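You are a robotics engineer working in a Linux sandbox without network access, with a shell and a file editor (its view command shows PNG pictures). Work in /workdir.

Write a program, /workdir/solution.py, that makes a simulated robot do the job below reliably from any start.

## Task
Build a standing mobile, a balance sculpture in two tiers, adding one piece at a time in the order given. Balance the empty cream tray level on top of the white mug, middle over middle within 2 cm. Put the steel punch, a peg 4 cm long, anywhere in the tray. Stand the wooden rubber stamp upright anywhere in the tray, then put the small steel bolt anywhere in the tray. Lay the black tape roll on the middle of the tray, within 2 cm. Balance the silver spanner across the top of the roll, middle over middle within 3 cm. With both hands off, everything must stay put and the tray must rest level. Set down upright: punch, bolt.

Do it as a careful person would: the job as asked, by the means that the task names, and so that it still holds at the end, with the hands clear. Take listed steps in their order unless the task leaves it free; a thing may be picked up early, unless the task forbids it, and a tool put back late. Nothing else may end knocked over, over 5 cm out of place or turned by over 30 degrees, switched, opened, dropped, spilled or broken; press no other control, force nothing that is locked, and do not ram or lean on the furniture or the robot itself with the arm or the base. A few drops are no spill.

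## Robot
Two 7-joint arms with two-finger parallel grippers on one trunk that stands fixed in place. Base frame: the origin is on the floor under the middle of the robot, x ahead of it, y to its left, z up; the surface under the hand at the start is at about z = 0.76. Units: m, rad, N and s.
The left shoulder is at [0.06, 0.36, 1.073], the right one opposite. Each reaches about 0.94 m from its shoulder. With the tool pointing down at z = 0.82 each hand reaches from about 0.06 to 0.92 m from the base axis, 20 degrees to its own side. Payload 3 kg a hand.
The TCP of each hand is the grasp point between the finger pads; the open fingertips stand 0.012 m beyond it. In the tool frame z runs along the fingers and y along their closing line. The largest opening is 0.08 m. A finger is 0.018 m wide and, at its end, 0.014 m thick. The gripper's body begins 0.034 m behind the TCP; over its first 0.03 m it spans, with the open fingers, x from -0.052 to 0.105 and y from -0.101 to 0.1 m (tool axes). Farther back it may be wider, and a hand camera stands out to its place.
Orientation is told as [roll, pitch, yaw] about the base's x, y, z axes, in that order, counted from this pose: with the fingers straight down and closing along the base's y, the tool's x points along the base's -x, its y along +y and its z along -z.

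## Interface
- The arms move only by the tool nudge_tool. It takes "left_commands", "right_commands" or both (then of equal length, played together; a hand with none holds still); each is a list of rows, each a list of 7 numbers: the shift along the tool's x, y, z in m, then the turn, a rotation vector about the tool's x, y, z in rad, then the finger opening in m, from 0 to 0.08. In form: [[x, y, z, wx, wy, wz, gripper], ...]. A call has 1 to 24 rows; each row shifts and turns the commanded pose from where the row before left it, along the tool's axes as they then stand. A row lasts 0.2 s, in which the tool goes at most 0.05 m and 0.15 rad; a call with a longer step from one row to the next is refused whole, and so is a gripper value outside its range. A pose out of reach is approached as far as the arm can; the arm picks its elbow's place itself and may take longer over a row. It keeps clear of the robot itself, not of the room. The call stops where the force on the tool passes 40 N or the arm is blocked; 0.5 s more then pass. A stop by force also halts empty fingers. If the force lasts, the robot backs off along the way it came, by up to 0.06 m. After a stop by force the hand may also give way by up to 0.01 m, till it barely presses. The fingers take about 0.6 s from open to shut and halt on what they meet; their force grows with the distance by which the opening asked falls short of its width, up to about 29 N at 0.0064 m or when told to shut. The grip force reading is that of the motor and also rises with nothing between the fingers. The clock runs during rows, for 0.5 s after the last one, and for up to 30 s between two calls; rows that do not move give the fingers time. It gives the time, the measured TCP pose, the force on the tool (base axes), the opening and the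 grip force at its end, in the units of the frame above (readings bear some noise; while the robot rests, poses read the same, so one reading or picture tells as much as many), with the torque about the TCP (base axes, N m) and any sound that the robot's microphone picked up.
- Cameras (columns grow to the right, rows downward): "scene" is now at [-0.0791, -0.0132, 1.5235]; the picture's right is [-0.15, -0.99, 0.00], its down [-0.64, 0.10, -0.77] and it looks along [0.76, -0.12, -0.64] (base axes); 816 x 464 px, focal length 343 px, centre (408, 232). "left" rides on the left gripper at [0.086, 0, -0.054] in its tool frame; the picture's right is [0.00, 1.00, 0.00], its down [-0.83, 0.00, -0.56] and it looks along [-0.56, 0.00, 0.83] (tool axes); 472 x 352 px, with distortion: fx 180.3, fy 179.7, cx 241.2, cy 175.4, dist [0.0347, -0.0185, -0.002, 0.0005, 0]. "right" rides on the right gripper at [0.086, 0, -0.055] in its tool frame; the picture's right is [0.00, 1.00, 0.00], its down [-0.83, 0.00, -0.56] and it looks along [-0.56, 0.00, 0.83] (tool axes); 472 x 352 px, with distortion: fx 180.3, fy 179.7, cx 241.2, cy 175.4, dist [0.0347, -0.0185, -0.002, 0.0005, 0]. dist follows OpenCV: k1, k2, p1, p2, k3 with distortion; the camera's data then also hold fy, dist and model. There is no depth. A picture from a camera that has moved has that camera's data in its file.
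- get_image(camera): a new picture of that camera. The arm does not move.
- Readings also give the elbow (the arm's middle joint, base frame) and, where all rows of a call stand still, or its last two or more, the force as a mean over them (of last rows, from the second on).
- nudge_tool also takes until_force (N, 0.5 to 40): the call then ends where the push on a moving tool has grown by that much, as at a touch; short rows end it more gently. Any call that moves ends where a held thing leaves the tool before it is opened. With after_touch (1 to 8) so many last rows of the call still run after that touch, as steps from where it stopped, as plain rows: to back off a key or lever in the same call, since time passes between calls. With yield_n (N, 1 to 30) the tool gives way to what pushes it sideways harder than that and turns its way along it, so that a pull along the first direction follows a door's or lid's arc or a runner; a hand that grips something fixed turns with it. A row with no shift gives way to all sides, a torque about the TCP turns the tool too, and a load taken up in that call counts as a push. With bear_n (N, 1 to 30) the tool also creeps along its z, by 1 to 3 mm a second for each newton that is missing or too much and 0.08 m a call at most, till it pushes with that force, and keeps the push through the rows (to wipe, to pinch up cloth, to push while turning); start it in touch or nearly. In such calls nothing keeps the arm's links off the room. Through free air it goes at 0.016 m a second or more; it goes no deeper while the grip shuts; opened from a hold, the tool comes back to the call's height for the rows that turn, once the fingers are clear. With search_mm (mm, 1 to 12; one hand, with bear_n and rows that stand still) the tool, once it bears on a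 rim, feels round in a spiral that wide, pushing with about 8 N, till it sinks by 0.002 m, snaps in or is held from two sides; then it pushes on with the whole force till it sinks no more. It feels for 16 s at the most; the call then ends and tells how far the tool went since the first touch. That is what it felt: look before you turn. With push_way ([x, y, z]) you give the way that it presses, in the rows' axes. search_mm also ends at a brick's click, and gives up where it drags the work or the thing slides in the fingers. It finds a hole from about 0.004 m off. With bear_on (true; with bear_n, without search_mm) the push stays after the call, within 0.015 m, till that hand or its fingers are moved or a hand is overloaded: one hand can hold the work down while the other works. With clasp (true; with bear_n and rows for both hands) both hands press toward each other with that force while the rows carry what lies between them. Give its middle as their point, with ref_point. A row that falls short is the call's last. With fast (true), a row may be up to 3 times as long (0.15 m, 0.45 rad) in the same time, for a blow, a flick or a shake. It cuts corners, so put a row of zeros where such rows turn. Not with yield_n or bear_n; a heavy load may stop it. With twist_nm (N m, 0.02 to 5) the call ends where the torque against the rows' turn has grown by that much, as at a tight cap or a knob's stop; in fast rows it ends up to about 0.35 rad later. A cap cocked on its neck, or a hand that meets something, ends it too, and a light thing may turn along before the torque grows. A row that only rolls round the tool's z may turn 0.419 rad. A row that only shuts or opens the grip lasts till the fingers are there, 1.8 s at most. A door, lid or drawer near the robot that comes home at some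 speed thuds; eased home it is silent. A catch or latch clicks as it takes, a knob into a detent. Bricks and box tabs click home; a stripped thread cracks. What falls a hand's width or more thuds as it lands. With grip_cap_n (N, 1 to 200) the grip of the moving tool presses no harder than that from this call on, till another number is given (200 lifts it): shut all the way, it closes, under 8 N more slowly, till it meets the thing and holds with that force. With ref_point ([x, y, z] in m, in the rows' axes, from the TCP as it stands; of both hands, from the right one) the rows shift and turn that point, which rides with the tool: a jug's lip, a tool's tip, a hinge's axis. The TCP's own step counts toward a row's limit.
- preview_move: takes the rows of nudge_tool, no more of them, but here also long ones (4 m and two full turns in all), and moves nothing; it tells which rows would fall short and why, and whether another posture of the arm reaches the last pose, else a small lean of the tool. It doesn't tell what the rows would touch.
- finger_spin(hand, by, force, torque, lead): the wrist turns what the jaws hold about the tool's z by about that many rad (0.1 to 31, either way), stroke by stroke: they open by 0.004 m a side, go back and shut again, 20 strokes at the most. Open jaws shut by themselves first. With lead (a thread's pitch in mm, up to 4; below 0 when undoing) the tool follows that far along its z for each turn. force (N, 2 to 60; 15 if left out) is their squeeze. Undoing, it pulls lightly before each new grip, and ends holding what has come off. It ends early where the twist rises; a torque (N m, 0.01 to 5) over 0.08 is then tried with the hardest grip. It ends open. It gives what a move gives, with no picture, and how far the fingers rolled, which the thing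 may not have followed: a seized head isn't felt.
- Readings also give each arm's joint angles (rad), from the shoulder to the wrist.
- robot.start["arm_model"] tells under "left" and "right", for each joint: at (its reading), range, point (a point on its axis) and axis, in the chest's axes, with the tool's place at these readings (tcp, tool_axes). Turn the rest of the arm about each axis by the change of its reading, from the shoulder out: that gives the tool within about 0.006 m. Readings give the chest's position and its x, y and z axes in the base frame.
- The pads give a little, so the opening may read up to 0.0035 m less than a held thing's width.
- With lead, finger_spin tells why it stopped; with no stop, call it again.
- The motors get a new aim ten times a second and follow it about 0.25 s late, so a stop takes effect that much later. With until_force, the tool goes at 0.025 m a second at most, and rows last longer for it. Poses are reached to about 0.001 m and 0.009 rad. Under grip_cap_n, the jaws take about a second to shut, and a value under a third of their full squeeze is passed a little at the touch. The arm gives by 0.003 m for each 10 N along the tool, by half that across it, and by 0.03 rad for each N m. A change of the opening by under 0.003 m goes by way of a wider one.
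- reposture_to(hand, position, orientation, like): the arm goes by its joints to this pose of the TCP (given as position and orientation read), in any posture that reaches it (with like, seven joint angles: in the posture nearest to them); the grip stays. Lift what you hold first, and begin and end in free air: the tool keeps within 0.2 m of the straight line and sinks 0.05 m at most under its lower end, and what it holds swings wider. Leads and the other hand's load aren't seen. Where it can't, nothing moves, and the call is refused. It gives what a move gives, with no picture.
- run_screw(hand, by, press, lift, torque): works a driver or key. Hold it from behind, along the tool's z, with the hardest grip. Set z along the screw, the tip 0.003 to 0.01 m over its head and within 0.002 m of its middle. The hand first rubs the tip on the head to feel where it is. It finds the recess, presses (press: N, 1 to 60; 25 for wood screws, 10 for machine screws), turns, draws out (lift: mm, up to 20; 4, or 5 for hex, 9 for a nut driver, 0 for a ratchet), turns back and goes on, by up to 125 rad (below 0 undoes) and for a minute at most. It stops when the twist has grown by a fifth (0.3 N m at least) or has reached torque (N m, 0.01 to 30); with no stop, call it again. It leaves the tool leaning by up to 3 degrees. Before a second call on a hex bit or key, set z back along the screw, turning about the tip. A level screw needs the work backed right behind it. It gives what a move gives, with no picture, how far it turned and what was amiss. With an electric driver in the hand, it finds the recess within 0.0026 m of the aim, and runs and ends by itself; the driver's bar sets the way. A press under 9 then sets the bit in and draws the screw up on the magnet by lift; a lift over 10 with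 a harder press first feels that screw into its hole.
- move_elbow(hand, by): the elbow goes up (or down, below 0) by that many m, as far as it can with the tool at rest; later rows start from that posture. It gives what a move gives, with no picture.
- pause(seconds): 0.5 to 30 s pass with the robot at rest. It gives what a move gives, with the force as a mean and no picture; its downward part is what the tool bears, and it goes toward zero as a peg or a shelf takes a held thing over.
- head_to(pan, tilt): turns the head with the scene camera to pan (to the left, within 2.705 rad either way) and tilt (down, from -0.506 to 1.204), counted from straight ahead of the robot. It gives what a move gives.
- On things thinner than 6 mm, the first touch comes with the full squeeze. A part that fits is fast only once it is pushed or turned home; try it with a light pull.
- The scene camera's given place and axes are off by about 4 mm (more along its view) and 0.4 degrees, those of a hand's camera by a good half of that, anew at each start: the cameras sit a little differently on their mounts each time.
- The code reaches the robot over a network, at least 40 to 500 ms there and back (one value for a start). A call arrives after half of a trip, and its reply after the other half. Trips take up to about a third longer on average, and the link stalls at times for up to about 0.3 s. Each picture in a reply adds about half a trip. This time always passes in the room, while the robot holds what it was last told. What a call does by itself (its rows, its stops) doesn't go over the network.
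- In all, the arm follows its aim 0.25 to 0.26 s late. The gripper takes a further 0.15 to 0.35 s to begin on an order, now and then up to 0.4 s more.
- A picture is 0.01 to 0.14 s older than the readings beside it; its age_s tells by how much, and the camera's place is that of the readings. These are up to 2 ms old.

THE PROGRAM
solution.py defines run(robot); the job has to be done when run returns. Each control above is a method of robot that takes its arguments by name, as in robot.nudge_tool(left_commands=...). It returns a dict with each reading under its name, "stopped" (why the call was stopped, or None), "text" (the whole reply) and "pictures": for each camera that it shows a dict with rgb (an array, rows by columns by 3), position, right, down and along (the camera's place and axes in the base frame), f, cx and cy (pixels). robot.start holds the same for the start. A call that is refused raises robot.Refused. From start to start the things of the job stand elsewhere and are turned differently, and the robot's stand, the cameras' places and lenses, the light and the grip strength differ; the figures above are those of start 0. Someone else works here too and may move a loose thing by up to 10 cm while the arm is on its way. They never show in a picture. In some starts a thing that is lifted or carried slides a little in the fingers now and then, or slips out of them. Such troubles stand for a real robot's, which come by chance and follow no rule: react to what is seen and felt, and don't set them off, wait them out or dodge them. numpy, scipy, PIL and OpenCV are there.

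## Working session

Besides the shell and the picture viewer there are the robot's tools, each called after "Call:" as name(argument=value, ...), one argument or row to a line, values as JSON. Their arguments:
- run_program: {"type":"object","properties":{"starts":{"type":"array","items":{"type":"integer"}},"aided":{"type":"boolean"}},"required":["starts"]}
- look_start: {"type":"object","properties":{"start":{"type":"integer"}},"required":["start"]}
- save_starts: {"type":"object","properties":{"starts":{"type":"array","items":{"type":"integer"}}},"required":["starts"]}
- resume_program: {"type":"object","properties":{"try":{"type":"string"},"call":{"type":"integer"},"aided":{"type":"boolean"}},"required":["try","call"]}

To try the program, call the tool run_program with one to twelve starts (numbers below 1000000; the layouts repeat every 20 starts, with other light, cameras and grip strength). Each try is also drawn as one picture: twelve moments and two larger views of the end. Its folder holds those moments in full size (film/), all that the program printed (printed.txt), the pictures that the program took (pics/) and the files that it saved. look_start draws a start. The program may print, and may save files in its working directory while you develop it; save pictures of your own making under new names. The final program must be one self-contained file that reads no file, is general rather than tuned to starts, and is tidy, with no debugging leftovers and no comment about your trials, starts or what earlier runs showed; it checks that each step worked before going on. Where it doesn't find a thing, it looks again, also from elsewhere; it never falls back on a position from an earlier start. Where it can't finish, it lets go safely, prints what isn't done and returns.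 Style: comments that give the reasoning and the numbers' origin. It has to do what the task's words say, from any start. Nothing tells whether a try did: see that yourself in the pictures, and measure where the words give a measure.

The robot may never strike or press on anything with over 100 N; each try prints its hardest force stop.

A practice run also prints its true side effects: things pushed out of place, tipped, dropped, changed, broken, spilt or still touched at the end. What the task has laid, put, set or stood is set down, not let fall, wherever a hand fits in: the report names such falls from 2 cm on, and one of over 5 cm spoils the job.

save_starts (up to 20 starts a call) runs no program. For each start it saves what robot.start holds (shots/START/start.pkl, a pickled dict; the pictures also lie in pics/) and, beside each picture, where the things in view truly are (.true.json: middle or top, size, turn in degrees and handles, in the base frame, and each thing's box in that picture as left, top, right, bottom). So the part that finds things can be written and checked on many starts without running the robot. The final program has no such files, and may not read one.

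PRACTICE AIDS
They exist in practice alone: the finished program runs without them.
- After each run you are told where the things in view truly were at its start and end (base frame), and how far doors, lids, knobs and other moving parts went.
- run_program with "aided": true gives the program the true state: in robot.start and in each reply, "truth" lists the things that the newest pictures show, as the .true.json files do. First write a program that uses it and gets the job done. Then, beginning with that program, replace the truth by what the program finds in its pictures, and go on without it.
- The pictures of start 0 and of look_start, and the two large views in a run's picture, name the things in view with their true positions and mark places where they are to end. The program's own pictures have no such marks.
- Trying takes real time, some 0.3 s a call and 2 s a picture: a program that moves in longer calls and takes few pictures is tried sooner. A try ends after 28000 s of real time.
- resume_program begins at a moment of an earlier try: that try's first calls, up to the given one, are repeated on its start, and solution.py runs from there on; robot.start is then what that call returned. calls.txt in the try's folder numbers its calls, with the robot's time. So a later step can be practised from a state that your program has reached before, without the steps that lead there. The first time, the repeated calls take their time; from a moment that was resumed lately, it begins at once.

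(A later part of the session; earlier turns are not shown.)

```bash
cd /workdir; cat src/c_plan.py
```

```text
# --------------------------------------------------------------------------------------
# Planning: which hand takes a thing, how, by which route, and where it is set down.
# --------------------------------------------------------------------------------------

# height: of the TCP along the thing's own axis; width: of the part between the pads, as the
# fingers read it; play: by which they are wider on the way in; skews and shifts: of the hand
# against a thing that has fallen over.
Hold = namedtuple("Hold", "height width play skews shifts", defaults=(0.023, (0.0,), (0.0,)))
HOLDS = {
    "tray": Hold(0.019, 0.004),     # the wall, fingertips 3 mm over the floor
    "punch": Hold(0.028, 0.009),    # the shank, above the foot
    "stamp": Hold(0.055, 0.024),    # the knob's widest part
    "bolt": Hold(0.021, 0.007),     # the shank, above the head
    "roll": Hold(0.034, 0.019),     # the wall: the roll is wider than the hand
    "spanner": Hold(0.0, 0.013),    # the shaft's middle, as low as the fingers go
}
# How high each is carried over the bench: just so that it falls clear of the fingers should it slip out.
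LIFT = {"tray": 0.025, "punch": 0.028, "stamp": 0.031, "bolt": 0.022, "roll": 0.030, "spanner": 0.018}
LET_GO = 0.012      # the fingers open by this much to let go: 5 mm of play on each side
SCANT = 0.003       # the clearance that has to do where a thing is hemmed in
ENOUGH = 0.008      # least clearance planned for: sight is good to about 3 mm, the arm to 2
PLENTY = 0.025      # more clearance than this earns nothing
BERTH = 0.018       # kept beside and over things in passing
ALOFT = 0.105       # an empty hand travels this high: over the mug, wherever that may be
# The hand's pitch. Upright fingers first; a leaning hand reaches farther, or past a tall
# neighbour. To stand a fallen thing up, it leans as far as the bench allows, first one way
# and then the other.
UPRIGHT, LEANING, RIGHTING = (0.0,), (-0.55, -0.3, 0.25, 0.45, 0.65), (-0.55, 0.85)

Goal = namedtuple("Goal", "pose any_yaw cost", defaults=(0.0,))
Move = namedtuple("Move", "score hand hold pick place")


def tip_depth(pitch):
    """How far the fingertips' lowest corner is under the TCP."""
    return 0.012 * np.cos(pitch) + 0.009 * abs(np.sin(pitch))


def makeshift_holds(name, pose):
    """Holds for getting a thing out of a tight spot: with little play, and for one that has
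    fallen over also askew (the closing pads turn it straight), by its foot, or end to end."""
    hold = HOLDS[name]
    holds = [hold._replace(play=LET_GO)]
    if fallen(pose) and name != "tray":
        foot, length = np.vstack(SHAPES[name].parts[0]), RIMS[name][:, 2].max()
        across = transform(pose, foot) @ unit(np.cross(UP, pose[:3, 2]))
        holds += [hold._replace(skews=(-0.5, -0.25, 0.25, 0.5)),
                  Hold(foot[:, 2].mean(), np.ptp(across) - 0.001, LET_GO + 0.002, (-0.15, 0.0, 0.15))]
        if name in PEGS:
            holds.append(Hold(length / 2, length, LET_GO + 0.002, (1.42, 1.57, 1.72), (-0.005, 0.0, 0.005)))
    return holds


def grasps(name, pose, hold, pitch):
    """The tool poses that hold a thing."""
    hub, own = transform(pose, hold.height * UP), yaw_of(pose)
    hub[2] = max(hub[2] * (name != "spanner"), extent(name, pose)[0] + tip_depth(pitch) + 0.001)
    if name == "tray":      # the middle of a long wall, the shortest lever, unless that lies aslant
        half, way = (0.093, own + np.pi / 2) if abs(pose[2, 1]) < 0.2 else (0.108, own)
        spots = [(side * half * heading(way), way + flip) for side in (-1, 1) for flip in (-np.pi / 2, np.pi / 2)]
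    elif name == "roll":    # anywhere round the wall, with either finger in the hole
        spots = [(0.0478 * heading(yaw + side), yaw) for yaw in TURNS for side in (-np.pi / 2, np.pi / 2)]
    elif name == "spanner":
        spots = [(0, own), (0, own + np.pi)]
    elif fallen(pose):
        yaws = [np.arctan2(pose[1, 2], pose[0, 2]) + skew + flip for skew in hold.skews for flip in (0, np.pi)]
        spots = [(shift * heading(yaw), yaw) for yaw in yaws for shift in hold.shifts]
    else:                   # shanks and knob are round
        spots = [(0, yaw + own * (name == "stamp")) for yaw in TURNS]
    tools = [tool_frame(hub + offset, yaw, pitch) for offset, yaw in spots]
    # A leaning tray, or the stamp's block on its narrow end, may be in the way of the hand's body.
    own_points, body = transform(pose, RIMS[name]), hand_boxes(0.0)[:2]
    return [tool for tool in tools if not fallen(pose) or box_distance(transform(inverse(tool), own_points), body) > SCANT]


def set_downs(name, goal, held):
    """The tool poses that bring a thing, held at this pose in the tool frame, to the goal.
    Where the bench keeps the hand from pitching far enough, a peg is set down on its
    foot's edge: it tips over only from 0.45 rad on, so from 0.3 it rights itself."""
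    up = held[:3, :3] @ goal.pose[2, :3]
    wanted, level = np.arctan2(up[0], -up[2]), extent(name, goal.pose)[0]
    for pitch in wanted - np.sign(wanted) * np.arange(0, 0.31, 0.03):
        tool = tool_frame((0, 0, 0), 0, pitch)
        thing = tool @ held
        tool = shifted(tool, [-thing[0, 3], -thing[1, 3], level - extent(name, thing)[0]])
        if -0.6 < pitch < 1.3 and body_height(tool) > 0.004:
            turn = goal.pose[:3, :3] @ thing[:3, :3].T
            yaws = TURNS if goal.any_yaw else [np.arctan2(turn[1, 0] - turn[0, 1], turn[0, 0] + turn[1, 1])]
            return [frame(goal.pose[:3, 3] * [1, 1, 0], yaw) @ tool for yaw in yaws]
    return []


class Space:
    """Rates tool poses among some things. mishaps: (hand, tool pose) pairs that went wrong;
    least: the clearance that a pose must have."""

    def __init__(self, things, bench, mishaps, least):
        self.points, self.bench, self.mishaps, self.least = obstacle_points(things), bench, mishaps, least
        self.clutter, self.known = bench.clutter(), {}
        self.body = hand_points(0.0)

    def rate(self, hand, tools, opening):
        """A score for each pose, about its clearance in m; -inf if it can't be used."""
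        keys = [(hand, opening, (np.round(tool[:3], 3) + 0.0).tobytes()) for tool in tools]
        fresh = [k for k, key in enumerate(keys) if key not in self.known]
        if fresh:
            poses = np.array([tools[k] for k in fresh])
            reachable, span, twist, wrist, elbow = arm_posture(hand, poses)
            reachable &= arm_posture(hand, poses + frame(0.1 * UP) - np.eye(4))[0]     # and the way in
            for i, k in enumerate(fresh):
                self.known[keys[k]] = -np.inf
                if not reachable[i]:
                    continue
                room = min(hand_clearance(poses[i], opening, self.points),
                           link_clearance(wrist[i], elbow[i], self.points) - 0.01)
                if room >= self.least:
                    self.known[keys[k]] = min(room, PLENTY) - self.strain(hand, poses[i], span[i], twist[i])
        return np.array([self.known[key] for key in keys])

    def strain(self, hand, tool, span, twist):
        """What a pose loses for a stretched arm, a wrist near its stop, a leaning hand, a hand
        low over clutter, or a mishap there; scaled to compare with m of clearance. A second
        mishap rules it out."""
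        body = transform(tool, self.body)
        body = body[self.bench.at(self.clutter, body)]
        over_clutter = np.clip(BENCH_Z + 0.07 - body[:, 2], 0, 0.03).sum()
        mishaps = sum(other == hand and apart(tool, pose) < 0.04 and np.linalg.norm(turn_between(tool, pose)) < 0.4
                      for other, pose in self.mishaps)
        return (0.15 * max(span - 0.66, 0) + 0.15 * max(0.31 - span, 0) + 0.0005 * abs(twist + 0.4)
                + 0.012 * abs(pitch_of(tool)) + min(0.1 * over_clutter, 0.03) + (0, 0.02, np.inf)[min(mishaps, 2)])


def best_place(name, hand, held, width, goals, space, like=None):
    """The best (score, tool pose) for setting down a thing that is held, or None. like: a
    pose to stay with, unless another is clearly better."""
    options = [(tool, goal.cost) for goal in goals for tool in set_downs(name, goal, held)]
    if not options:
        return None
    tools, costs = zip(*options)
    scores = space.rate(hand, tools, width + LET_GO) - costs
    if like is not None:
        scores -= [0.03 * min(abs(wrap(yaw_of(tool) - yaw_of(like))) + 10 * apart(tool, like), 0.3) for tool in tools]
    k = int(np.argmax(scores))
    return (scores[k], tools[k]) if np.isfinite(scores[k]) else None


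def picks(name, pose, space, pitches, holds=None):
    """The usable grasps as (score, hand, hold, tool pose), best first."""
    found = []
    for hold in holds or [HOLDS[name]]:
        tools = [tool for pitch in pitches for tool in grasps(name, pose, hold, pitch)]
        found += [(score, hand, hold, tool) for hand in HANDS
                  for score, tool in zip(space.rate(hand, tools, hold.width + hold.play), tools) if np.isfinite(score)]
    return sorted(found, key=lambda pick: -pick[0])


def best_move(name, pose, options, goals, space):
    """The best way to take a thing by one of these picks to one of the goals, or None."""
    best = None
    for score, hand, hold, tool in options:
        if best and score * 1.2 + 0.2 * PLENTY <= best.score:
            break
        place = best_place(name, hand, inverse(tool) @ pose, hold.width, goals, space)
        if place:
            # The tighter end counts most; a shorter turn of the wrist breaks ties.
            total = min(score, place[0]) + 0.2 * (score + place[0]) - 0.0003 * abs(wrap(yaw_of(place[1]) - yaw_of(tool)))
            if not best or total > best.score:
                best = Move(total, hand, hold, tool, place[1])
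    return best


def direct_move(name, pose, goals, space, pitches):
    return best_move(name, pose, picks(name, pose, space, pitches), goals, space)


def goals_on_tray(name, things):
    """Where a piece may go, given what stands on the mug so far.

    The tray (120 g) tips when the common weight leaves the mug's rim, 39 mm from the
    middle. The roll needs the inner 57.5 mm, so the punch (45 g) stands just outside that,
    at one end, and draws the weight 22 mm off; the stamp (30 g) at the other end draws
    it back. The bolt (10 g) goes beside the punch, where the tall stamp is out of the
    hand's way. The spanner lies across the tray, so that it points at neither."""
    tray = things["tray"]
    floor = frame(tray[:3, 3] + TRAY_FLOOR * UP, yaw_of(tray))
    if name == "punch":
        return [Goal(floor @ frame((end * 0.080, 0, 0)), True) for end in (-1, 1)]
    end = np.sign(transform(inverse(floor), things["punch"][:3, 3])[0])
    if name == "stamp":     # midway between the roll's place and the wall
        return [Goal(floor @ frame((-end * 0.082, 0, 0), yaw), False) for yaw in (-np.pi / 2, np.pi / 2)]
    if name == "bolt":
        return [Goal(floor @ frame((end * 0.060, side * 0.056, 0)), True) for side in (-1, 1)]
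    if name == "roll":
        return [Goal(floor, True)]
    top = things["roll"][:3, 3] + (ROLL_TOP - SHAFT_UNDER) * UP
    face = RESTS[name][int(things[name][2, 2] < 0)]
    return [Goal(frame(top, yaw_of(tray) + side * np.pi / 2 + skew) @ face, False, 0.005 * abs(skew))
            for side in (-1, 1) for skew in (0, -0.4, 0.4)]


def goals_of(name, things):
    """Where a thing may go in the sculpture. The tray is best with both its ends equally
    far from the nearer shoulder."""
    if name != "tray":
        return goals_on_tray(name, things)
    mug = things["mug"]
    dx, dy = min((mug[:2, 3] - SHOULDER[hand][:2] for hand in HANDS), key=np.linalg.norm)
    return [Goal(frame(mug[:3, 3] + MUG_TOP * UP, np.arctan2(dy, dx) + yaw), False, 0.004 * abs(np.cos(yaw)))
            for yaw in TURNS]


def free_spots(name, rest, near, hands, obstacles, bench):
    """Goals on the bare bench for a thing in this posture, near a place and with room for
    a hand round them, best first. hands: groups of hands; one of each must reach there.
    obstacles: sets of things to keep away from."""
    from_things = np.min([bench.room(bench.covered_by(things)) for things in obstacles], 0)
    from_rest = np.minimum(bench.room(bench.clutter()), bench.room(~bench.top) - 0.03)
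    spots = Bench.GRID[::6, ::6].reshape(-1, 3)
    for group in hands:
        radii = [np.linalg.norm((spots - SHOULDER[hand])[:, :2], axis=1) for hand in group]
        spots = spots[np.any([(radius > 0.37) & (radius < 0.78) for radius in radii], 0)] if group else spots[:0]
    # A long or fallen thing has to point a way that suits the hand; the others may point anywhere.
    pointed = name in ("tray", "spanner") or fallen(rest)
    corners = transform(rest, RIMS[name])
    footprint = lattice(corners.min(0) * [1, 1, 0], corners.max(0) * [1, 1, 0], 0.02)
    goals = []
    for yaw in TURNS[::3] if pointed else [0]:
        points = spots[:, None] + transform(frame(yaw=yaw), footprint)
        room, margin = bench.at(from_things, points).min(1), bench.at(from_rest, points).min(1)
        costs = (np.linalg.norm((spots - near)[:, :2], axis=1) + 4 * np.maximum(0.11 - room, 0)
                 + 2 * np.maximum(0.06 - margin, 0))
        goals += [Goal(frame(spots[k], yaw) @ rest, not pointed, 0.02 * costs[k])
                  for k in np.flatnonzero((room > 0.025) & (margin > 0.015))]
    return sorted(goals, key=lambda goal: goal.cost)


def route(arm, aim, things, bench):
    """Tool poses from above where the hand is to above the aim, over everything on the way.
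    A load is kept low and over the bench, and round things rather than over them where a
    wider or tighter arc does that: a slip is then a short fall on bare bench."""
    relief, from_edge = bench.relief(things, BERTH), bench.room(~bench.top)
    body = hand_points(arm.opening)
    if arm.load:
        # The smaller copies of its edges fill its underside: the mug would fit between the tray's.
        body = np.vstack([body] + [transform(arm.held, RIMS[arm.load][::3] * (scale, scale, 1)) for scale in (1, 0.6, 0.2)])
    lift = LIFT.get(arm.load, ALOFT)
    berth = BERTH * (2 if arm.load == "tray" else 1)    # the hand's camera can't see the tray sag
    under_link = np.array([0.06 * (heading(angle) - UP) for angle in TURNS[::4]])
    best = None
    for bulge in (0, -0.06, 0.06, -0.13, 0.13) if arm.load else (0,):
        tools = arm.arc_to(aim, bulge)
        reachable, _, _, wrist, elbow = arm_posture(arm.hand, tools)
        if bulge and not reachable.all():
            continue
        points = body @ tools[:, :3, :3].transpose(0, 2, 1) + tools[:, None, :3, 3]
        swept = np.cumsum(np.r_[0, np.linalg.norm(np.diff(points[..., :2], axis=0), axis=2).mean(1)])
        points = np.hstack([points] + [(wrist + share * (elbow - wrist))[:, None] + under_link for share in (0, 0.3)])
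        floor = bench.at(relief, points)
        lacking = np.maximum(floor + berth * (floor > 0), lift) + BENCH_Z - points[..., 2]
        needs = tools[:, 2, 3] + lacking.max(1)
        heights = np.max(needs - 2.5 * np.abs(swept - swept[:, None]), axis=1)      # climbs of 68 degrees
        tools[:, 2, 3] = heights if arm.load else np.maximum(heights, tools[:, 2, 3])
        centres = (tools @ arm.held if arm.load else tools)[:, :3, 3]
        risk = 0.03 + centres[:, 2] - BENCH_Z + 6 * np.maximum(0.06 - bench.at(from_edge, centres), 0)
        cost = np.sum(risk[1:] * np.linalg.norm(np.diff(centres, axis=0), axis=1))
        if not best or cost < best[0]:
            best = cost, tools
    return best[1]


def hover_height(name, pose):
    """The TCP's height for a good look at the whole of a thing."""
    low, high = extent(name, pose)
    return max(high + 0.085, low + (0.17 if name == "tray" else ALOFT + 0.016))


def vantages(name, things, z, space, arms):
    """Places at the height z for a close look at a thing, as (hand, tool pose, camera's
    place), best first: little of it hidden, room round the hand, and a short way there."""
    pose, found = things[name], []
    base, outline = middle(name, pose), transform(pose, RIMS[name][::4])
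    for arm in arms.values():
        tools = [tool_frame(base + (z + extra - base[2]) * (np.tan(pitch) * heading(yaw) + UP), yaw, pitch)
                 for yaw in TURNS[::2] for pitch in (0, -0.35, 0.35) for extra in (0, 0.06)]
        for tool, score in zip(tools, space.rate(arm.hand, tools, WIDE_OPEN)):
            if np.isfinite(score):
                eye = (tool @ arm.camera)[:3, 3]
                hidden = screen(eye, name, pose, things)(outline).mean()
                way = apart(tool, arm.tool) + 0.1 * abs(wrap(yaw_of(tool) - yaw_of(arm.tool)))
                found.append((score - 0.05 * hidden - 0.01 * way - 0.1 * (tool[2, 3] - z), arm.hand, tool, eye))
    return [entry[1:] for entry in sorted(found, key=lambda entry: -entry[0])]
```

```bash
cd /workdir; sed -n 1,330p src/e_job.py
```

```text
# --------------------------------------------------------------------------------------
# The job: looking, handling, and deciding what comes next.
# --------------------------------------------------------------------------------------

# Wide views of the bench for a hand's camera, 0.36 m over it: (hand, distance from the
# shoulder, direction, pitch). Those at the first distance cover the ground between them.
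WIDE_VIEWS = [(hand, radius, SIDE[hand] * (first + 0.7 * k), pitch)
              for radius, first, pitch in ((0.56, -0.5, 0.3), (0.66, -0.8, 0.1), (0.42, -0.9, 0.3))
              for hand in HANDS for k in range(4)]
TOLERANCE = {"tray": 0.02, "roll": 0.02, "spanner": 0.03}       # middle over middle, from the task


class Workplace:
    """What the robot knows of the things, and how it finds out."""

    def __init__(self, robot):
        self.robot = robot
        self.arms = {hand: Arm(robot, hand) for hand in HANDS}
        self.bench = Bench()
        self.things = {}                # name: pose
        self.unsure = set()             # things to be looked for before the job goes on
        self.doubted = {}               # (name, kind of look): where it seemed to be gone from
        self.aim, self.mishaps = None, []       # as (hand, tool pose)
        self.begun = False
        self.look("scene")      # where the parked arms are going to hide the bench

    def space(self, things, *leaving_out, least=ENOUGH):
        return Space(without(things, *leaving_out), self.bench, self.mishaps, least)

    def look(self, camera):
        picture, arm = self.robot.get_image(camera=camera)["pictures"][camera], self.arms.get(camera)
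        view = View(picture, arm.tool @ arm.camera if arm else camera_pose(picture), arm)
        self.bench.add(view)
        return view

    def travel(self, hand, aim):
        """Brings an empty hand to a pose, wide open, with the other arm out of its way."""
        self.park(other_hand(hand))
        self.aim = hand, aim
        self.fly(self.arms[hand], aim)
        return self.arms[hand]

    def park(self, hand):
        """Beside the bench's middle and at shoulder height, an arm hides nothing from the head."""
        aim = tool_frame(SHOULDER[hand] + 0.45 * heading(SIDE[hand]), SIDE[hand])
        if apart(self.arms[hand].tool, aim) > 0.03:
            self.fly(self.arms[hand], aim)

    def fly(self, arm, aim):
        tools = route(arm, aim, self.things, self.bench)
        arm.rise_to(tools[0, 2, 3], 0.02)
        arm.opening = WIDE_OPEN
        arm.follow(tools, 0.045)
        if arm.tool[2, 3] > aim[2, 3] + 0.004:
            arm.go(aim)

    def wide_view(self, hand, radius, azimuth, pitch):
        self.travel(hand, tool_frame(SHOULDER[hand] + radius * heading(azimuth) - 0.03 * UP, azimuth, pitch))
        return self.look(hand)

    def head_view(self):
        for hand in HANDS:
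            self.park(hand)
        return self.look("scene")

    def wide_views(self):
        """The wide views that have bench in their middle, as the robot may stand aslant to it."""
        from_edge = self.bench.room(~self.bench.top)
        return [(hand, radius, azimuth, pitch) for hand, radius, azimuth, pitch in WIDE_VIEWS
                if self.bench.at(from_edge, SHOULDER[hand] + (radius + 0.05) * heading(azimuth)) > 0.06]

    def looks_around(self, near):
        """Ever new views of the bench, beginning with those nearest to a pose."""
        def distance(wide):
            return 0 if near is None else np.linalg.norm(SHOULDER[wide[0]] + wide[1] * heading(wide[2]) - near[:3, 3])
        for k, wide in enumerate(sorted(self.wide_views()[::-1], key=distance)):
            if k == 2:
                yield self.head_view()
            yield self.wide_view(*wide)

    def identify(self, views, name, rests):
        """Whether close views show the thing near where it was expected; its pose is then kept."""
        lead = self.things[name]
        if name == "tray" and fallen(lead):
            fit = fit_leaning(views[-1], [lead])
        else:
            shift = 0.03 if name in ("tray", "roll") else 0.016
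            poses = [pose for view in views
                     for pose in poses_near(view, name, middle(name, lead), self.things, shift, rests)]
            fit = best_fit(views, name, poses + [lead], self.things)
        if not plausible(views[-1], name, fit, self.things):
            return False
        self.things[name] = fit.pose
        return True

    def close_view(self, name, z, avoid):
        """A look at a thing from the height z, away from the given camera places, or None."""
        for hand, tool, eye in vantages(name, self.things, z, self.space(self.things), self.arms):
            if all(np.linalg.norm((other - eye)[:2]) > 0.09 for other in avoid):
                return self.look(self.travel(hand, tool).hand)
        return None

    def confirm(self, view, name, rests):
        """Whether a close view shows the thing. From one side, a standing peg looks just like
        one that lies along the line of sight, so that takes a second view."""
        if not self.identify([view], name, rests):
            return False
        if name not in PEGS or len(rests) == 1:
            return True
        second = self.close_view(name, extent(name, self.things[name])[0] + 0.06, [view.eye])
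        return not second or self.identify([view, second], name, rests)

    def region(self, name):
        """Where to look for a thing: on the bench and in reach. The corners of other steel
        things look much like a peg, so that is not sought where the bench is crowded."""
        reach = np.min([np.linalg.norm((Bench.GRID - SHOULDER[hand])[..., :2], axis=2) for hand in HANDS], 0)
        crowding = ndimage.uniform_filter(self.bench.clutter().astype(float), 15)
        return self.bench.top & (reach < 0.92) & ((crowding < 0.2) | (name not in PEGS))

    def find(self, name, views=(), rests=None):
        """Follows up leads, the last known place first, until a close look shows the thing.
        A lead is tried from three sides at most; without leads, the bench is viewed anew."""
        rests, last = rests or RESTS[name], self.things.get(name)
        leads, tried = [] if last is None else [(9.0, last), (0.5, last), (0.0, last)], []
        wider, others = self.looks_around(last), without(self.things, name)
        while len(tried) < 16:
            fits = [fit for view in views for fit in search(view, name, others, self.region(name), rests)]
            # Views that agree on a place add their weight to it.
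            leads += [(0.5 + sum(merit(other) for other in fits if apart(other.pose, fit.pose) < 0.025) + merit(fit), fit.pose)
                      for fit in fits]
            if not leads:
                views = list(itertools.islice(wider, 1))
                if not views:
                    break
                continue
            leads.sort(key=lambda lead: lead[0])
            lead, views = leads.pop()[1], []
            eyes = [eye for pose, eye in tried if apart(pose, lead) < 0.02]
            if len(eyes) < 3:
                self.unsure.add(name)
                self.things[name] = lead
                view = self.close_view(name, hover_height(name, lead), eyes)
                if view and self.confirm(view, name, rests):
                    self.unsure.discard(name)
                    self.bench.bare |= self.bench.covered_by({name: self.things[name]})
                    return
                if view:
                    views, tried = [view], tried + [(lead, view.eye)]
                self.things = others | ({} if last is None else {name: last})
        raise Impasse(name, "can't be found")

    def survey(self):
        """Finds what has no known place. The large things come first: their outlines then
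        can't be taken for small ones. Before the robot has touched any, they all stand upright."""
        views = [self.head_view()]
        views += [self.wide_view(*wide) for wide in self.wide_views() if wide[1] == WIDE_VIEWS[0][1]]
        for name in LOOKS:
            if name not in self.things:
                self.find(name, views, RESTS[name] if self.begun else RESTS[name][:1])

    def doubt(self, name, look):
        """A thing seems gone in this kind of look; tells whether it is to be searched for. If
        that was done before and it was found just there, it is only hard to see."""
        place = middle(name, self.things[name])
        if np.linalg.norm(self.doubted.get((name, look), np.inf) - place) < 0.008:
            return False
        self.doubted[name, look] = place
        self.unsure.add(name)
        return True

    def review(self, view, *leaving_out):
        """The things that a hand's view shows in passing to be where they were. Such a view is
        too slanting to improve on their poses."""
        seen = set()
        for name, pose in without(self.things, *leaving_out).items():
            if np.linalg.norm(pose[:3, 3] - view.eye) < 0.3:
                fit = fit_thing(view, name, pose, self.things, 0.008)
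                if plausible(view, name, fit, self.things):
                    seen.add(name)
                elif fit.seen > 0.6 and fit.score < 0.65 * LOOKS[name].least:
                    self.doubt(name, "in passing")
        return seen

    def glance(self, *names):
        """Whether the head, with both arms away, sees these things where they should be. Its
        camera's error, up to 17 mm on the bench, is measured on the first and allowed for."""
        first, view = self.things[names[0]], self.head_view()
        error = (fit_thing(view, names[0], first, self.things, 0.02).pose - first)[:3, 3]
        things = {name: shifted(pose, error) for name, pose in self.things.items()}
        return all(fit_thing(view, name, things[name], things, 0.008).score > 0.7 * LOOKS[name].least for name in names)


class Handler(Workplace):
    """Takes things, carries them and sets them down."""

    def sight(self, arm, name, tolerance, light=0.85):
        """Makes sure that a thing under the hand, and its neighbours, are where they were.
        light: the share of the usual score that is asked for in the hand's shade."""
        view, pose = self.look(arm.hand), self.things[name]
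        fit = fit_thing(view, name, pose, self.things, 0.002 if name == "tray" and fallen(pose) else 0.008)
        clear = fit.score > light * LOOKS[name].least
        if not (clear and apart(fit.pose, pose) < tolerance) and self.doubt(name, "under the hand"):
            raise Trouble(f"the {name} isn't where it was")
        self.review(view, name)
        if self.unsure:
            raise Trouble(f"something near the {name} isn't where it was")
        return fit.pose if clear else pose

    def take(self, name, move):
        """Closes in on a thing in three stages, with a look at each: someone may move it."""
        hold, pick, self.begun = move.hold, move.pick, True
        arm = self.travel(move.hand, at_height(pick, hover_height(name, self.things[name])))
        for last_stage in (False, True):
            self.things[name] = self.sight(arm, name, 0.004 if last_stage else 0.008)
            pick = min(grasps(name, self.things[name], hold, pitch_of(pick)), default=pick,
                       key=lambda tool: np.abs(tool - pick)[:3].sum() + 10 * apart(tool, pick))
            arm.opening = hold.width + hold.play
            if hand_clearance(pick, arm.opening, obstacle_points(without(self.things, name))) < SCANT / 2:
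                raise Trouble(f"there is less room round the {name} than it seemed")
            if last_stage:
                arm.settle(pick, 0.01, until_force=1.0 if raised(name, self.things[name]) else 5.0)
            else:
                arm.settle(at_height(pick, extent(name, self.things[name])[1] + 0.027), 0.025)
        self.sight(arm, name, 0.007, light=0.65)
        arm.set_fingers(0.0)
        if arm.empty() or abs(arm.gap - hold.width) > 0.004:
            arm.set_fingers(hold.width + hold.play)
            raise Blocked(f"the fingers didn't close on the {name} as they should")
        arm.load, arm.held = name, inverse(arm.tool) @ self.things[name]
        arm.rise_to(arm.tool[2, 3] + LIFT[name], 0.01)
        return arm

    def check_hold(self, arm, regrip):
        """Looks how the load hangs. With regrip, a hold that has lost much is given up. Of
        the tray the camera sees only the wall in the fingers, which tells nothing."""
        name, view = arm.load, self.look(arm.hand)
        expected = arm.tool @ arm.held
        pose = self.things[name] = expected if name == "tray" else fit_held(view, name, expected, arm.tool)
        arm.held = inverse(arm.tool) @ pose
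        if regrip and (expected[2, 3] - pose[2, 3] > 0.006 or pose[:3, 2] @ expected[:3, 2] < np.cos(0.12)):
            raise Trouble(f"the {name} has slid in the fingers")
        return view

    def check_mug(self, arm):
        """The held tray hides the mug from its own hand and from the head, so the free arm looks
        in under it, from its own side. It fits to 0.53 or more there, and to 0.15 once moved."""
        mug = self.things["mug"]
        tools = [tool_frame(mug[:3, 3] - 0.33 * heading(yaw) + 0.22 * UP, yaw, -0.55)
                 for yaw in -SIDE[arm.hand] * np.array([1.0, 1.3, 1.6, 1.9])]
        scores = self.space(self.things).rate(arm.hand, tools, WIDE_OPEN)
        if not np.isfinite(scores.max()):
            return
        self.fly(arm, tools[np.argmax(scores)])
        view = self.look(arm.hand)
        self.park(arm.hand)
        if fit_thing(view, "mug", mug, self.things, 0.012).score < 0.35 and self.doubt("mug", "from the side"):
            # It is within 0.1 m, and the tray has to keep clear of it on the way down.
            self.things["mug"] = next(poses_near(view, "mug", mug[:3, 3], self.things, 0.1, RESTS["mug"]))

    def carry(self, arm, goals, like=None, regrip=False):
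        """Brings the load over the best of goals() and gives the tool pose that sets it down."""
        name = arm.load
        self.check_hold(arm, regrip)
        for _ in range(4):
            best = best_place(name, arm.hand, arm.held, arm.gap, goals(), self.space(self.things, name), like)
            if not best:
                raise Trouble(f"there is no room for the {name} as it is held")
            place = like = best[1]
            self.aim = arm.hand, place
            if apart(place, arm.tool) < 0.008 and np.linalg.norm(turn_between(place, arm.tool)) < 0.12:
                return place
            tools = route(arm, place, without(self.things, name), self.bench)
            arm.rise_to(tools[0, 2, 3], 0.02)
            upward = raised(name, place @ arm.held)
            top = int(np.argmax(tools[:, 2, 3] > tools[-1, 2, 3] - 0.002))
            if upward and name != "tray" and top < 50:      # a last look before it passes over the sculpture
                arm.follow(tools[:top + 1], 0.025)
                self.check_hold(arm, regrip)
                tools = tools[top:]
            arm.follow(tools, 0.025)
            self.review(self.check_hold(arm, False), name, *(without(self.things, *STEPS) if upward else self.things))
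            if upward and name == "tray":
                self.check_mug(self.arms[other_hand(arm.hand)])
            if upward and self.unsure:
                raise Trouble(f"what should carry the {name} isn't as it was")
        raise Trouble(f"the {name} doesn't come to rest over its place")

    def set_down(self, arm, place):
        """Lowers the load till it is felt to touch, lets go, and looks at the result. Gives
        the names of the things that this look confirms."""
        name, z = arm.load, place[2, 3]
        slack = 0.02 if name == "tray" else 0.008       # by which a slide may have gone unseen
        arm.settle(shifted(place, (slack + 0.004) * UP), 0.012)
        # A first touch that comes too early may be noise; a real one comes again at once.
        touched = arm.feel_down(z - 0.01) and (arm.tool[2, 3] < z + 0.004 or arm.feel_down(z - 0.01))
        if not touched or (raised(name, place @ arm.held) and arm.tool[2, 3] > z + slack):
            arm.rise_to(z + 0.025, 0.01)
            raise Blocked(f"the {name} didn't touch down where it should")
        self.let_go(arm)
        view, expected = self.look(arm.hand), self.things[name]
        if (not self.identify([view], name, RESTS[name]) or apart(self.things[name], expected) > 0.005
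                or self.things[name][:3, 2] @ expected[:3, 2] < 0.9):
            self.unsure.add(name)
        return self.review(view, name) | {name}

    def come_down(self, arm):
        """Notes that the load now rests on what is under it."""
        name, pose = arm.load, arm.tool @ arm.held
        place, rest = middle(name, pose), rest_of(name, pose)
        turn = pose @ inverse(rest)
        arm.load = None
        self.things[name] = frame([*place[:2], level_under(name, place, without(self.things, name))], yaw_of(turn)) @ rest

    def let_go(self, arm):
        name = arm.load
        self.come_down(arm)
        arm.set_fingers(arm.gap + LET_GO)
        arm.rise_to(extent(name, self.things[name])[1] + 0.03, 0.01)
        arm.opening = WIDE_OPEN
        arm.rise_to(hover_height(name, self.things[name]))

    def transfer(self, name, move, goals):
        arm = self.take(name, move)
        return self.set_down(arm, self.carry(arm, goals, move.place, regrip=True))

    def put_down(self, arm):
        """Frees a hand: its load goes on the nearest free part of the bench, upright if it can."""
        name, pose = arm.load, arm.tool @ arm.held
        others, rest = without(self.things, name), rest_of(name, pose)
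        for rest in [rest] if name == "spanner" else [np.eye(4), rest]:
```

```bash
cd /workdir; sed -n 331,600p src/e_job.py; cat src/x_aided.py src/y_inject.py; cat dev/lg.sh dev/ed.py dev/off.py
```

```text
            goals = free_spots(name, rest, pose[:3, 3], [[arm.hand]], [others], self.bench)[:60]
            if best_place(name, arm.hand, arm.held, arm.gap, goals, self.space(others)):
                return self.set_down(arm, self.carry(arm, lambda: goals))
        raise Impasse(name, "has no place to be put down")

    def topple(self, name):
        """Tips the spanner off its edge, or a peg off its tip, with the shut fingers and toward
        where there is room. The fingertips pass just over the spanner's middle line, and so
        over all of it once it is flat; on a peg they meet the top 5 mm."""
        pose, space, options = self.things[name], self.space(self.things, name, least=SCANT), []
        low, high = extent(name, pose)
        spot = middle(name, pose) + (0.026 if name == "spanner" else high - low + 0.007) * UP
        ways = [pose[:3, 2], -pose[:3, 2]] if name == "spanner" else [heading(yaw) for yaw in TURNS[::2]]
        for hand, way, yaw in itertools.product(HANDS, ways, TURNS[::6]):
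            tools = [tool_frame(spot + way * length, np.arctan2(way[1], way[0]) + yaw) for length in (-0.028, 0.004)]
            landing = np.linalg.norm(space.points[:, :2] - (spot + 0.04 * way)[:2], axis=1)[space.points[:, 2] > low + 0.005]
            options.append((space.rate(hand, tools, 0.0).min() + 0.3 * landing.min(initial=0.1), hand, *tools))
        score, hand, start, end = max(options, key=lambda option: option[0])
        if not np.isfinite(score):
            raise Impasse(name, "stands the wrong way up where no hand gets at it")
        arm = self.travel(hand, at_height(start, hover_height(name, pose)))
        self.sight(arm, name, 0.006)
        arm.opening = 0.0
        arm.go(shifted(start, 0.03 * UP))
        arm.go(start, 0.01, until_force=1.0)
        self.unsure.add(name)
        arm.go(end, 0.005, until_force=1.0)


class Job(Handler):
    """Decides each step from where the things are, so it goes on from any mishap."""

    def __init__(self, robot):
        super().__init__(robot)
        self.laid = {}          # name: where the hand set it down in the sculpture
        self.tray_plan = None   # the pose that the tray is going to have on the mug
        self.stuck = set()      # things in the sculpture that no hand gets at
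        self.buried = None      # a piece for which the sculpture is being taken down
        self.taken_down = self.checked = False

    def in_place(self, name):
        """Whether a thing is as the task wants it and was set down there by the hand: what fell
        into place is lifted and set down properly. Half of the task's tolerance is kept in
        reserve, or 3 mm of it where the thing can't be corrected."""
        if name not in self.laid or name in self.unsure:
            return False
        pose, base = self.things[name], self.things[{"tray": "mug", "spanner": "roll"}.get(name, "tray")]
        if not upright(name, pose) or not raised(name, pose):
            return False
        if name in TOLERANCE:
            return apart(pose, base) < (TOLERANCE[name] - 0.003 if name in self.stuck else TOLERANCE[name] / 2)
        # A small piece that has been nudged may stay, as long as it leaves the roll its place.
        nudge = np.linalg.norm(middle(name, pose) - self.laid[name])
        from_middle = np.linalg.norm(transform(inverse(base) @ pose, RIMS[name])[:, :2], axis=1).min()
        return nudge < 0.01 or (nudge < 0.04 and (from_middle > 0.062 or "roll" in self.laid))

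    def to_do(self):
        return list(itertools.dropwhile(self.in_place, STEPS))

    def future(self, name):
        """The things as they will stand when it is this one's turn."""
        things = dict(self.things)
        for earlier in STEPS[:STEPS.index(name)]:
            if not raised(earlier, things[earlier]):
                planned = earlier == "tray" and self.tray_plan is not None
                things[earlier] = self.tray_plan if planned else goals_of(earlier, things)[0].pose
        return things

    def move_aside(self, name):
        """Moves a thing to a free spot from which it can go straight into the sculpture. A
        fallen one is stood up or, if that can't be done where it lies, laid where it can."""
        pose, later = self.things[name], self.future(name)
        if not upright(name, pose) and (name == "spanner" or not fallen(pose)):
            return self.topple(name)
        now, then, goals = self.space(self.things, name), self.space(later, name), goals_of(name, later)
        tools = np.array([shifted(tool, 0.1 * UP) for goal in goals for tool in grasps(name, goal.pose, HOLDS[name], 0.0)])
        givers = [hand for hand in HANDS if arm_posture(hand, tools)[0].any()]

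        def onward(goal):
            if fallen(goal.pose):
                return direct_move(name, goal.pose, [Goal(frame(middle(name, goal.pose)), True)], now, RIGHTING)
            return direct_move(name, goal.pose, goals, then, UPRIGHT)
        rest, pitches = rest_of(name, pose), UPRIGHT + LEANING
        ways = [(np.eye(4), picks(name, pose, now, RIGHTING))] if fallen(pose) else []
        ways += [(rest, picks(name, pose, now, pitches)),
                 (rest, picks(name, pose, self.space(self.things, name, least=SCANT), pitches, makeshift_holds(name, pose)))]
        for rest, options in ways:
            hands = [{hand for _, hand, _, _ in options}, HANDS if fallen(rest) else givers]
            obstacles, found = [without(self.things, name), without(later, name)], []
            for goal in free_spots(name, rest, pose[:3, 3], hands, obstacles, self.bench)[:200]:
                first = best_move(name, pose, options[:24], [goal], now)
                second = first and onward(goal)
                if second:
                    found.append((min(first.score, second.score) + 0.3 * (first.score + second.score), first, goal))
                if len(found) == 8:
                    break
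            if found:
                _, move, goal = max(found, key=lambda entry: entry[0])
                self.laid.pop(name, None)
                return self.transfer(name, move, lambda: [goal])
        raise Impasse(name, "can't be moved from where it is")

    def move_one_aside(self, names):
        """Moves the first of these things that can be moved; tells whether there was one."""
        for name in names:
            try:
                self.move_aside(name)
                return True
            except Impasse:
                continue
        return False

    def overshadowed(self, name):
        """Whether the tray, once on the mug, will be in the way of a hand that takes this piece."""
        later = self.future(name)
        return apart(later[name], later["mug"]) < 0.27 and not any(
            score > 0.012 for score, *_ in picks(name, later[name], self.space(later, name), UPRIGHT))

    def in_the_way(self, name):
        """The fewest loose pieces, nearest first, that have to go before a hand gets at a thing."""
        pose = self.things[name]
        near = sorted((other for other in PIECES if other != name and not raised(other, self.things[other])),
                      key=lambda other: apart(self.things[other], pose))
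        for count in range(len(near) + 1):
            if picks(name, pose, self.space(self.things, name, *near[:count]), UPRIGHT + LEANING):
                return near[:count]
        return []

    def add(self, name):
        """One move toward having this thing in the sculpture. That is entered with upright
        fingers only; what they can't take where it stands is first moved to where they can."""
        pose, space = self.things[name], self.space(self.things, name)
        move = upright(name, pose) and direct_move(name, pose, goals_of(name, self.things), space, UPRIGHT)
        if not move:
            if not self.move_one_aside([name]) and not self.move_one_aside(self.in_the_way(name)):
                raise Impasse(name, "can't be moved from where it is")
            return
        if name == "tray":
            self.tray_plan = move.place @ inverse(move.pick) @ pose
            if self.move_one_aside(filter(self.overshadowed, PIECES)):
                return
            if not raised(name, pose) and not self.glance("mug") and self.doubt("mug", "from the head"):
                return
        self.laid.pop(name, None)
        arm = self.take(name, move)
        place = self.carry(arm, lambda: goals_of(name, self.things), move.place, regrip=True)
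        self.laid[name] = middle(name, place @ arm.held)
        seen = self.set_down(arm, place)
        if name == PIECES[-1]:
            self.unsure |= set(STEPS) - seen

    def step(self):
        """Does the next thing that is needed; tells whether the job is done."""
        for arm in self.arms.values():
            if arm.load:
                self.put_down(arm)
        if "tray" in self.unsure:
            self.find("tray")
        if "tray" in self.things and (fallen(self.things["tray"]) or not raised("tray", self.things["tray"])):
            # What was up on a tray that has come down may be anywhere now.
            self.things = {name: pose for name, pose in self.things.items() if name == "tray" or not raised(name, pose)}
            self.unsure &= set(self.things)
            self.laid.clear()
            if fallen(self.things["tray"]):
                self.unsure.clear()
                self.move_aside("tray")
                self.unsure |= set(self.things)
        if len(self.things) < len(SHAPES):
            self.survey()
        for name in LOOKS:
            if name == "mug" and raised("tray", self.things["tray"]):
                self.unsure.discard(name)       # it is where the tray is
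            if name in self.unsure and name != self.buried:
                self.find(name)
        if self.buried:
            standing = [name for name in STEPS if name != self.buried and raised(name, self.things[name])]
            self.unsure.discard(self.buried)
            if standing:
                self.move_aside(standing[-1])
            else:
                self.unsure.add(self.buried)
                self.buried = None
            return False
        to_do = self.to_do()
        if not to_do:
            if self.checked or self.glance("tray", "stamp", "roll", "spanner"):
                return True
            self.checked, self.unsure = True, set(STEPS)
            return False
        # The order is part of the task: what is in the tray before its turn comes out again.
        early = [name for name in to_do[1:] if extent(name, self.things[name])[0] > BENCH_Z + 0.002]
        if early:
            self.move_aside(early[-1])
        elif not self.move_one_aside(name for name in to_do[1:] if not upright(name, self.things[name])):
            self.add(to_do[0])
        return False

    def note(self, trouble):
        """After a fall or a knock, nothing near the hand can be taken for granted."""
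        if not isinstance(trouble, (Dropped, Blocked)) or self.aim is None:
            return
        arm = self.arms[self.aim[0]]
        if isinstance(trouble, Dropped):
            self.unsure.add(arm.load)
            if arm.tool[2, 3] > self.aim[1][2, 3] + 0.015:      # from lower down, it is as good as set down
                self.laid.pop(arm.load, None)
            self.come_down(arm)
        else:
            self.mishaps.append(self.aim)
        self.unsure |= {name for name, pose in self.things.items() if apart(pose, arm.tool) < 0.13}
        if "tray" in self.things and apart(self.things["tray"], arm.tool) < 0.17:
            self.unsure |= {name for name in STEPS if name in self.things and raised(name, self.things[name])}

    def way_out(self, name):
        """What no hand gets at in the sculpture may do as it is. A piece that has got under
        the tray's edge is worth taking the sculpture down for, once."""
        if len(self.things) < len(SHAPES):
            return False
        pose, tray = self.things[name], self.things["tray"]
        if raised(name, pose) and name not in self.stuck | self.unsure:
            self.stuck.add(name)
            self.laid[name] = middle(name, pose)
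            return self.in_place(name)
        if self.taken_down or name not in PIECES or not raised("tray", tray) or apart(pose, tray) > 0.25:
            return False
        self.buried, self.taken_down = name, True
        return True

    def work(self):
        """A job without mishaps takes about ten steps, and each mishap two or three more."""
        for _ in range(60):
            try:
                if self.step():
                    return
            except Impasse as impasse:
                print(f"Stuck: {impasse}.")
                if not self.way_out(impasse.name):
                    return
            except Trouble as trouble:
                print(f"Looking again: {trouble}.")
                self.note(trouble)

    def withdraw(self):
        """Leaves both hands empty and clear, whatever has happened."""
        for hand, arm in self.arms.items():
            for _ in range(3):
                try:
                    if arm.load:
                        arm.feel_down(BENCH_Z, 0.002)
                        self.let_go(arm)
                    self.park(hand)
                    break
                except Dropped:
                    self.come_down(arm)
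                except Trouble:
                    continue


def run(robot):
    job = Job(robot)
    try:
        job.work()
    finally:
        job.withdraw()
    left = job.to_do()
    print(f"Not done: {', '.join(left)}." if left else "The mobile stands.")


import pickle, io, contextlib, time, traceback, sys
TRUE_NAMES={'sample tray':'tray','mug':'mug','spare punch':'punch','rubber stamp':'stamp','cover bolt':'bolt','duct tape':'roll','spanner':'spanner'}
def true_poses(truth):
    out={}
    for t in truth or []:
        if 'centre' not in t or t['name'] not in TRUE_NAMES: continue
        n=TRUE_NAMES[t['name']];yaw=np.radians(t['yaw']);c=np.array(t['centre'])
        c[2]-=t['size'][2]/2
        if n=='spanner': c[2]+=0.0005
        if abs(c[2]-0.76)<0.0011: c[2]=0.76
        if n=='mug': c-=0.019*heading(yaw)
        if n=='tray': yaw+=np.pi/2
        if n=='bolt': yaw+=np.pi/6
        out[n]=(frame(c,yaw),t['tilt'])
    return out
class Tap:
    """Records pictures with truth."""
    def __init__(s,robot):
        s.robot=robot;s.start=robot.start;s.Refused=robot.Refused;s.log=[];s.last=robot.start;s.tag='start';s.n=0;s.job=None;s.truth={};s.hook=None
        for c,p in robot.start['pictures'].items(): s.keep(c,p,robot.start)
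    def keep(s,c,p,r):
        s.log.append(dict(cam=c,tag=s.tag,n=s.n,things=dict(s.job.things) if s.job else {},pic={k:(v if k!='rgb' else cv2.imencode('.png',np.asarray(v))[1]) for k,v in p.items()},truth=r.get('truth'),read={k:v for k,v in s.last.items() if k not in('pictures','truth','text')}))
    def __getattr__(s,name):
        f=getattr(s.robot,name)
        def call(**kw):
            if s.hook and name=='nudge_tool':
                r=s.hook(s,f,kw)
            else: r=f(**kw)
            s.n+=1
            if 'time' in r: s.last=r
            if name=='get_image':
                fr=sys._getframe(1);names=[]
                while fr and len(names)<4:
                    if fr.f_code.co_name not in('w','<listcomp>','look','step','work'): names.append(fr.f_code.co_name+(':'+fr.f_locals['name'] if isinstance(fr.f_locals.get('name'),str) and not names else ''))
                    fr=fr.f_back
                s.tag=' '.join(names[:2])
            for c,p in (r.get('pictures') or {}).items(): s.keep(c,p,r)
            extra=[l for l in r['text'].split('\n') if l.startswith(('heard','stopped')) and 'as much as was asked' not in l]
            if name!='get_image' and extra: print('   [%d] %s'%(s.n,[l[:70] for l in extra]))
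            if r.get('truth'): s.truth.update(true_poses(r['truth']));s.raw=r['truth']
            return r
        return call
    def save(s): pickle.dump(s.log,open('log.pkl','wb'))
def traced(cls):
    def err(job,n):
        T=job.robot.truth
        if n not in T or n not in job.things: return ''
        p=job.things[n];t,tilt=T[n];c=transform(p,RIMS[n][:,2].max()/2*UP);tc=t[:3,3]+RIMS[n][:,2].max()/2*UP
        return 'at %s tilt %.0f | err %s true tilt %s'%(np.round(middle(n,p),3),np.degrees(tilt_of(p)),np.round((c-tc)*1000),tilt)
    def wrap_(m):
        f=getattr(cls,m)
        def w(self,*a,**k):
            n=a[0] if isinstance(a[0],str) else a[0].load
            i0=len(self.robot.log)
            if m=='take': print('[%d] take %s %s score %.3f pick %s yaw %.0f pitch %.2f -> %s yaw %.0f pitch %.2f'%(self.robot.n,n,a[1].hand,a[1].score,np.round(a[1].pick[:3,3],3),np.degrees(yaw_of(a[1].pick)),pitch_of(a[1].pick),np.round(a[1].place[:3,3],3),np.degrees(yaw_of(a[1].place)),pitch_of(a[1].place)))
            if m in('topple','put_down'): print('[%d] %s %s'%(self.robot.n,m,n))
            if m=='let_go': print('   let go, %.1f mm over plan, gap %.4f'%((a[0].tool[2,3]-self.aim[1][2,3])*1000,a[0].gap))
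            r=f(self,*a,**k)
            if m in('find','set_down'): print('[%d] %s %s pics %d-%d %s%s'%(self.robot.n,m,n,i0,len(self.robot.log)-1,err(self,n),' unsure %s'%self.unsure if self.unsure and m!='find' else ''))
            return r
        setattr(cls,m,w)
    for m in ('find','take','set_down','topple','put_down','let_go'): wrap_(m)
    g=cls.note
    def note(self,t):
        a=self.arms[self.aim[0]];print('   [%d] pic %d hand at %s'%(self.robot.n,len(self.robot.log)-1,np.round(a.tool[:3,3],3)));g(self,t)
    cls.note=note
def dev_run(robot,hook=None,before=None):
    traced(Job)
    tap,buf=Tap(robot),io.StringIO();tap.hook=hook
    try:
        with contextlib.redirect_stdout(buf):
            job=tap.job=Job(tap)
            try:
                if before: before(job)
                job.work()
            except Exception: print('CRASH',traceback.format_exc())
            job.withdraw();print('LEFT',job.to_do(),'cpu %.0f'%time.process_time())
    finally:
        tap.save();open('log.txt','w').write(buf.getvalue())
        print('\n'.join(l[:80] for l in buf.getvalue().split('\n') if l.startswith(('Stuck','CRASH','LEFT')))[-300:],'troubles',buf.getvalue().count('Looking'))
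run=dev_run


def inject_run(robot,chance=0.5,most=6,names=STEPS,where='any',tip=0.0):
    rng=np.random.default_rng(int(np.asarray(robot.start['pictures']['scene']['rgb']).sum()))
    st=dict(load=None,left=None,count=0,done=set())
    def hook(tap,f,kw):
        hand='left' if 'left_commands' in kw else 'right';arm=tap.job.arms[hand];key=hand+'_commands';rows=kw[key]
        if arm.load is None or rows[0][6]>0: st['load']=None;return f(**kw)
        if st['load'] is None:
            st['load']=arm.load;st['left']=None
            if arm.load in names and arm.load not in st['done'] and st['count']<most and rng.random()<chance:
                st['left']=int(rng.integers(*{'any':(5,60),'early':(5,35),'late':(30,65)}[where]))
        if st['left'] is None or 'until_force' in kw or st['left']>len(rows):
            if st['left'] is not None: st['left']-=len(rows)
            return f(**kw)
        k=max(st['left'],1);st['left']=None;st['count']+=1;st['done'].add(arm.load)
        if rng.random()<tip and arm.load in PIECES[:3] and apart(arm.tool,tap.job.things['mug'])>0.24:
            a=rng.uniform(0,2*np.pi);w=[0.13*np.cos(a)*0.6,0.13*np.sin(a),0];n=6
            f(**{key:[[0,0,-0.01,0,0,0,0]]*2+[[0,0,0,*w,0]]*n})
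            f(**{key:[[0]*6+[arm.gap+0.015]]*2});r=f(**{key:[[0,0,0,*(-np.array(w)).tolist(),0]]*n})
            print('INJECT tipped',arm.load,'at',np.round(r[hand+'_position'],3))
            return dict(r,stopped='the held thing left the tool')
        rows=[list(r) for r in rows[:k+3]]
        for r in rows[k-1:]: r[6]=arm.gap+0.01
        f(**{key:rows});r=f(**{key:[[0]*7]*2})
        print('INJECT',arm.load,'at',np.round(r[hand+'_position'],3))
        return dict(r,stopped='the held thing left the tool')
    dev_run(robot,hook)


def stress_run(robot,names,zone=(0.02,0.13),rounds=4,salt=0):
    """Drops the named pieces at a random distance from the mug, again and again."""
    rng=np.random.default_rng(salt+int(np.asarray(robot.start['pictures']['scene']['rgb']).sum()))
    st={}
    def arm_next():
        st['name']=names[int(rng.integers(len(names)))];st['at']=rng.uniform(*zone)+(0.03 if st['name']=='roll' else 0.05 if st['name']=='tray' else 0)
    arm_next()
    def hook(tap,f,kw):
        hand='left' if 'left_commands' in kw else 'right';job=tap.job;arm=job.arms[hand];key=hand+'_commands';rows=kw[key]
        if arm.load is None or arm.load!=st['name'] or rows[0][6]>0 or job.aim[1][2,3]<0.86 or apart(arm.tool@arm.held,job.things['mug'])<st['at']-0.01: return f(**kw)
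        p=arm.tool.copy()
        for k,r in enumerate(rows):
            d=frame(r[:3]);d[:3,:3]=Rotation.from_rotvec(r[3:6]).as_matrix();p=p@d
            if apart(p@arm.held,job.things['mug'])<st['at']: break
        else: return f(**kw)
        st['name']=None
        f(**{key:rows[:k+1]});f(**{key:[[0]*6+[arm.gap+0.008]]*2});r=f(**{key:[[0]*7]*2})
        print('INJECT',arm.load,'%.3f from the mug'%apart(p@arm.held,job.things['mug']),'z %.3f'%extent(arm.load,p@arm.held)[0]);st['show']=1
        return dict(r,stopped='the held thing left the tool')
    plain=Job.work;note=Job.note
    def noted(job,t):
        note(job,t)
        if st.pop('show',0):
            job.robot.truth.clear();job.robot.get_image(camera='scene');m=job.things['mug'][:3,3]
            print('STATE',' '.join('%s%s/%s'%(n,np.round((p[:3,3]-m)*1000).astype(int),t) for n,(p,t) in job.robot.truth.items() if t>3 or n in names or p[2,3]>0.8 and n=='tray'))
    def work(job):
        for k in range(rounds):
            plain(job)
            print('ROUND',k,'left',job.to_do())
            if job.to_do() or k==rounds-1: return
            arm_next();job.checked=job.taken_down=False;job.stuck.clear();job.mishaps.clear();name=st['name'];st['name']=None
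            for n in STEPS[STEPS.index(name):][::-1]:
                for _ in range(5):
                    try:
                        for a in job.arms.values():
                            if a.load: job.put_down(a)
                        for u in [u for u in STEPS if u in job.unsure]: job.find(u)
                        if raised(n,job.things[n]): job.move_aside(n)
                        break
                    except Trouble as t: print('Looking again (reset):',t);job.note(t)
            st['name']=name
    Job.work=work;Job.note=noted
    dev_run(robot,hook)
#!/bin/bash
# lg.sh RUN...: the short log
for r in "$@"; do echo "== $r"; grep -v "^\[[0-9]\{1,2\}\] find .* tt 0$" /workdir/runs/$r/log.txt | grep -v "let go\|^   \[[0-9]*\] \['stopped in row [0-9]* ([a-z]* hand): the held" | sed -e 's/  */ /g; s/\[ /[/g; s/ \]/]/g; s/ pitch -\?0.00//g; s/score //; s/ true tilt/ tt/; s/Looking again: /! /; s/-0\. /0 /g; s/\. / /g; s/\.\]/]/' | cut -c1-${W:-150}; done
def sub(path,a,b,n=1):
    s=open('/workdir/src/'+path+'.py').read();assert s.count(a)>=1,(path,a);assert n==0 or s.count(a)==n,(path,a,s.count(a));open('/workdir/src/'+path+'.py','w').write(s.replace(a,b))
def span(path,a,b,new):
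    """replaces from a up to (not including) b"""
    s=open('/workdir/src/'+path+'.py').read();assert s.count(a)==1,(path,a,s.count(a));i=s.index(a);j=s.index(b,i+1);open('/workdir/src/'+path+'.py','w').write(s[:i]+new+s[j:])
G,V,F,A,P,J='a_geometry','d_view','d2_find','b_arm','c_plan','e_job'
from data import *
np.set_printoptions(precision=3,suppress=True,linewidth=150)
class Stop(Exception): pass
def job_at(run,idx):
    """A job without a robot, knowing what it knew at that picture."""
    L=load(run)
    class R: pass
    r=R();r.start=dict(L[0]['read'],pictures={e['cam']:pic(e) for e in L[:3]})
    job=S.Job(r)
    for e in L[3:idx+1]:
        if e['cam']!='scene' or True: job.bench.add(view(e))
    for a in job.arms.values(): a.read(L[idx]['read'])
    job.things=dict(L[idx]['things']);job.L=L
    def transfer(name,move,goals): print('transfer',name,move.hand,round(move.score,3),move.pick[:3,3],np.degrees(S.yaw_of(move.pick)).round(),round(S.pitch_of(move.pick),2),'->',move.place[:3,3],np.degrees(S.yaw_of(move.place)).round(),round(S.pitch_of(move.place),2))
    job.transfer=transfer
    return job
```

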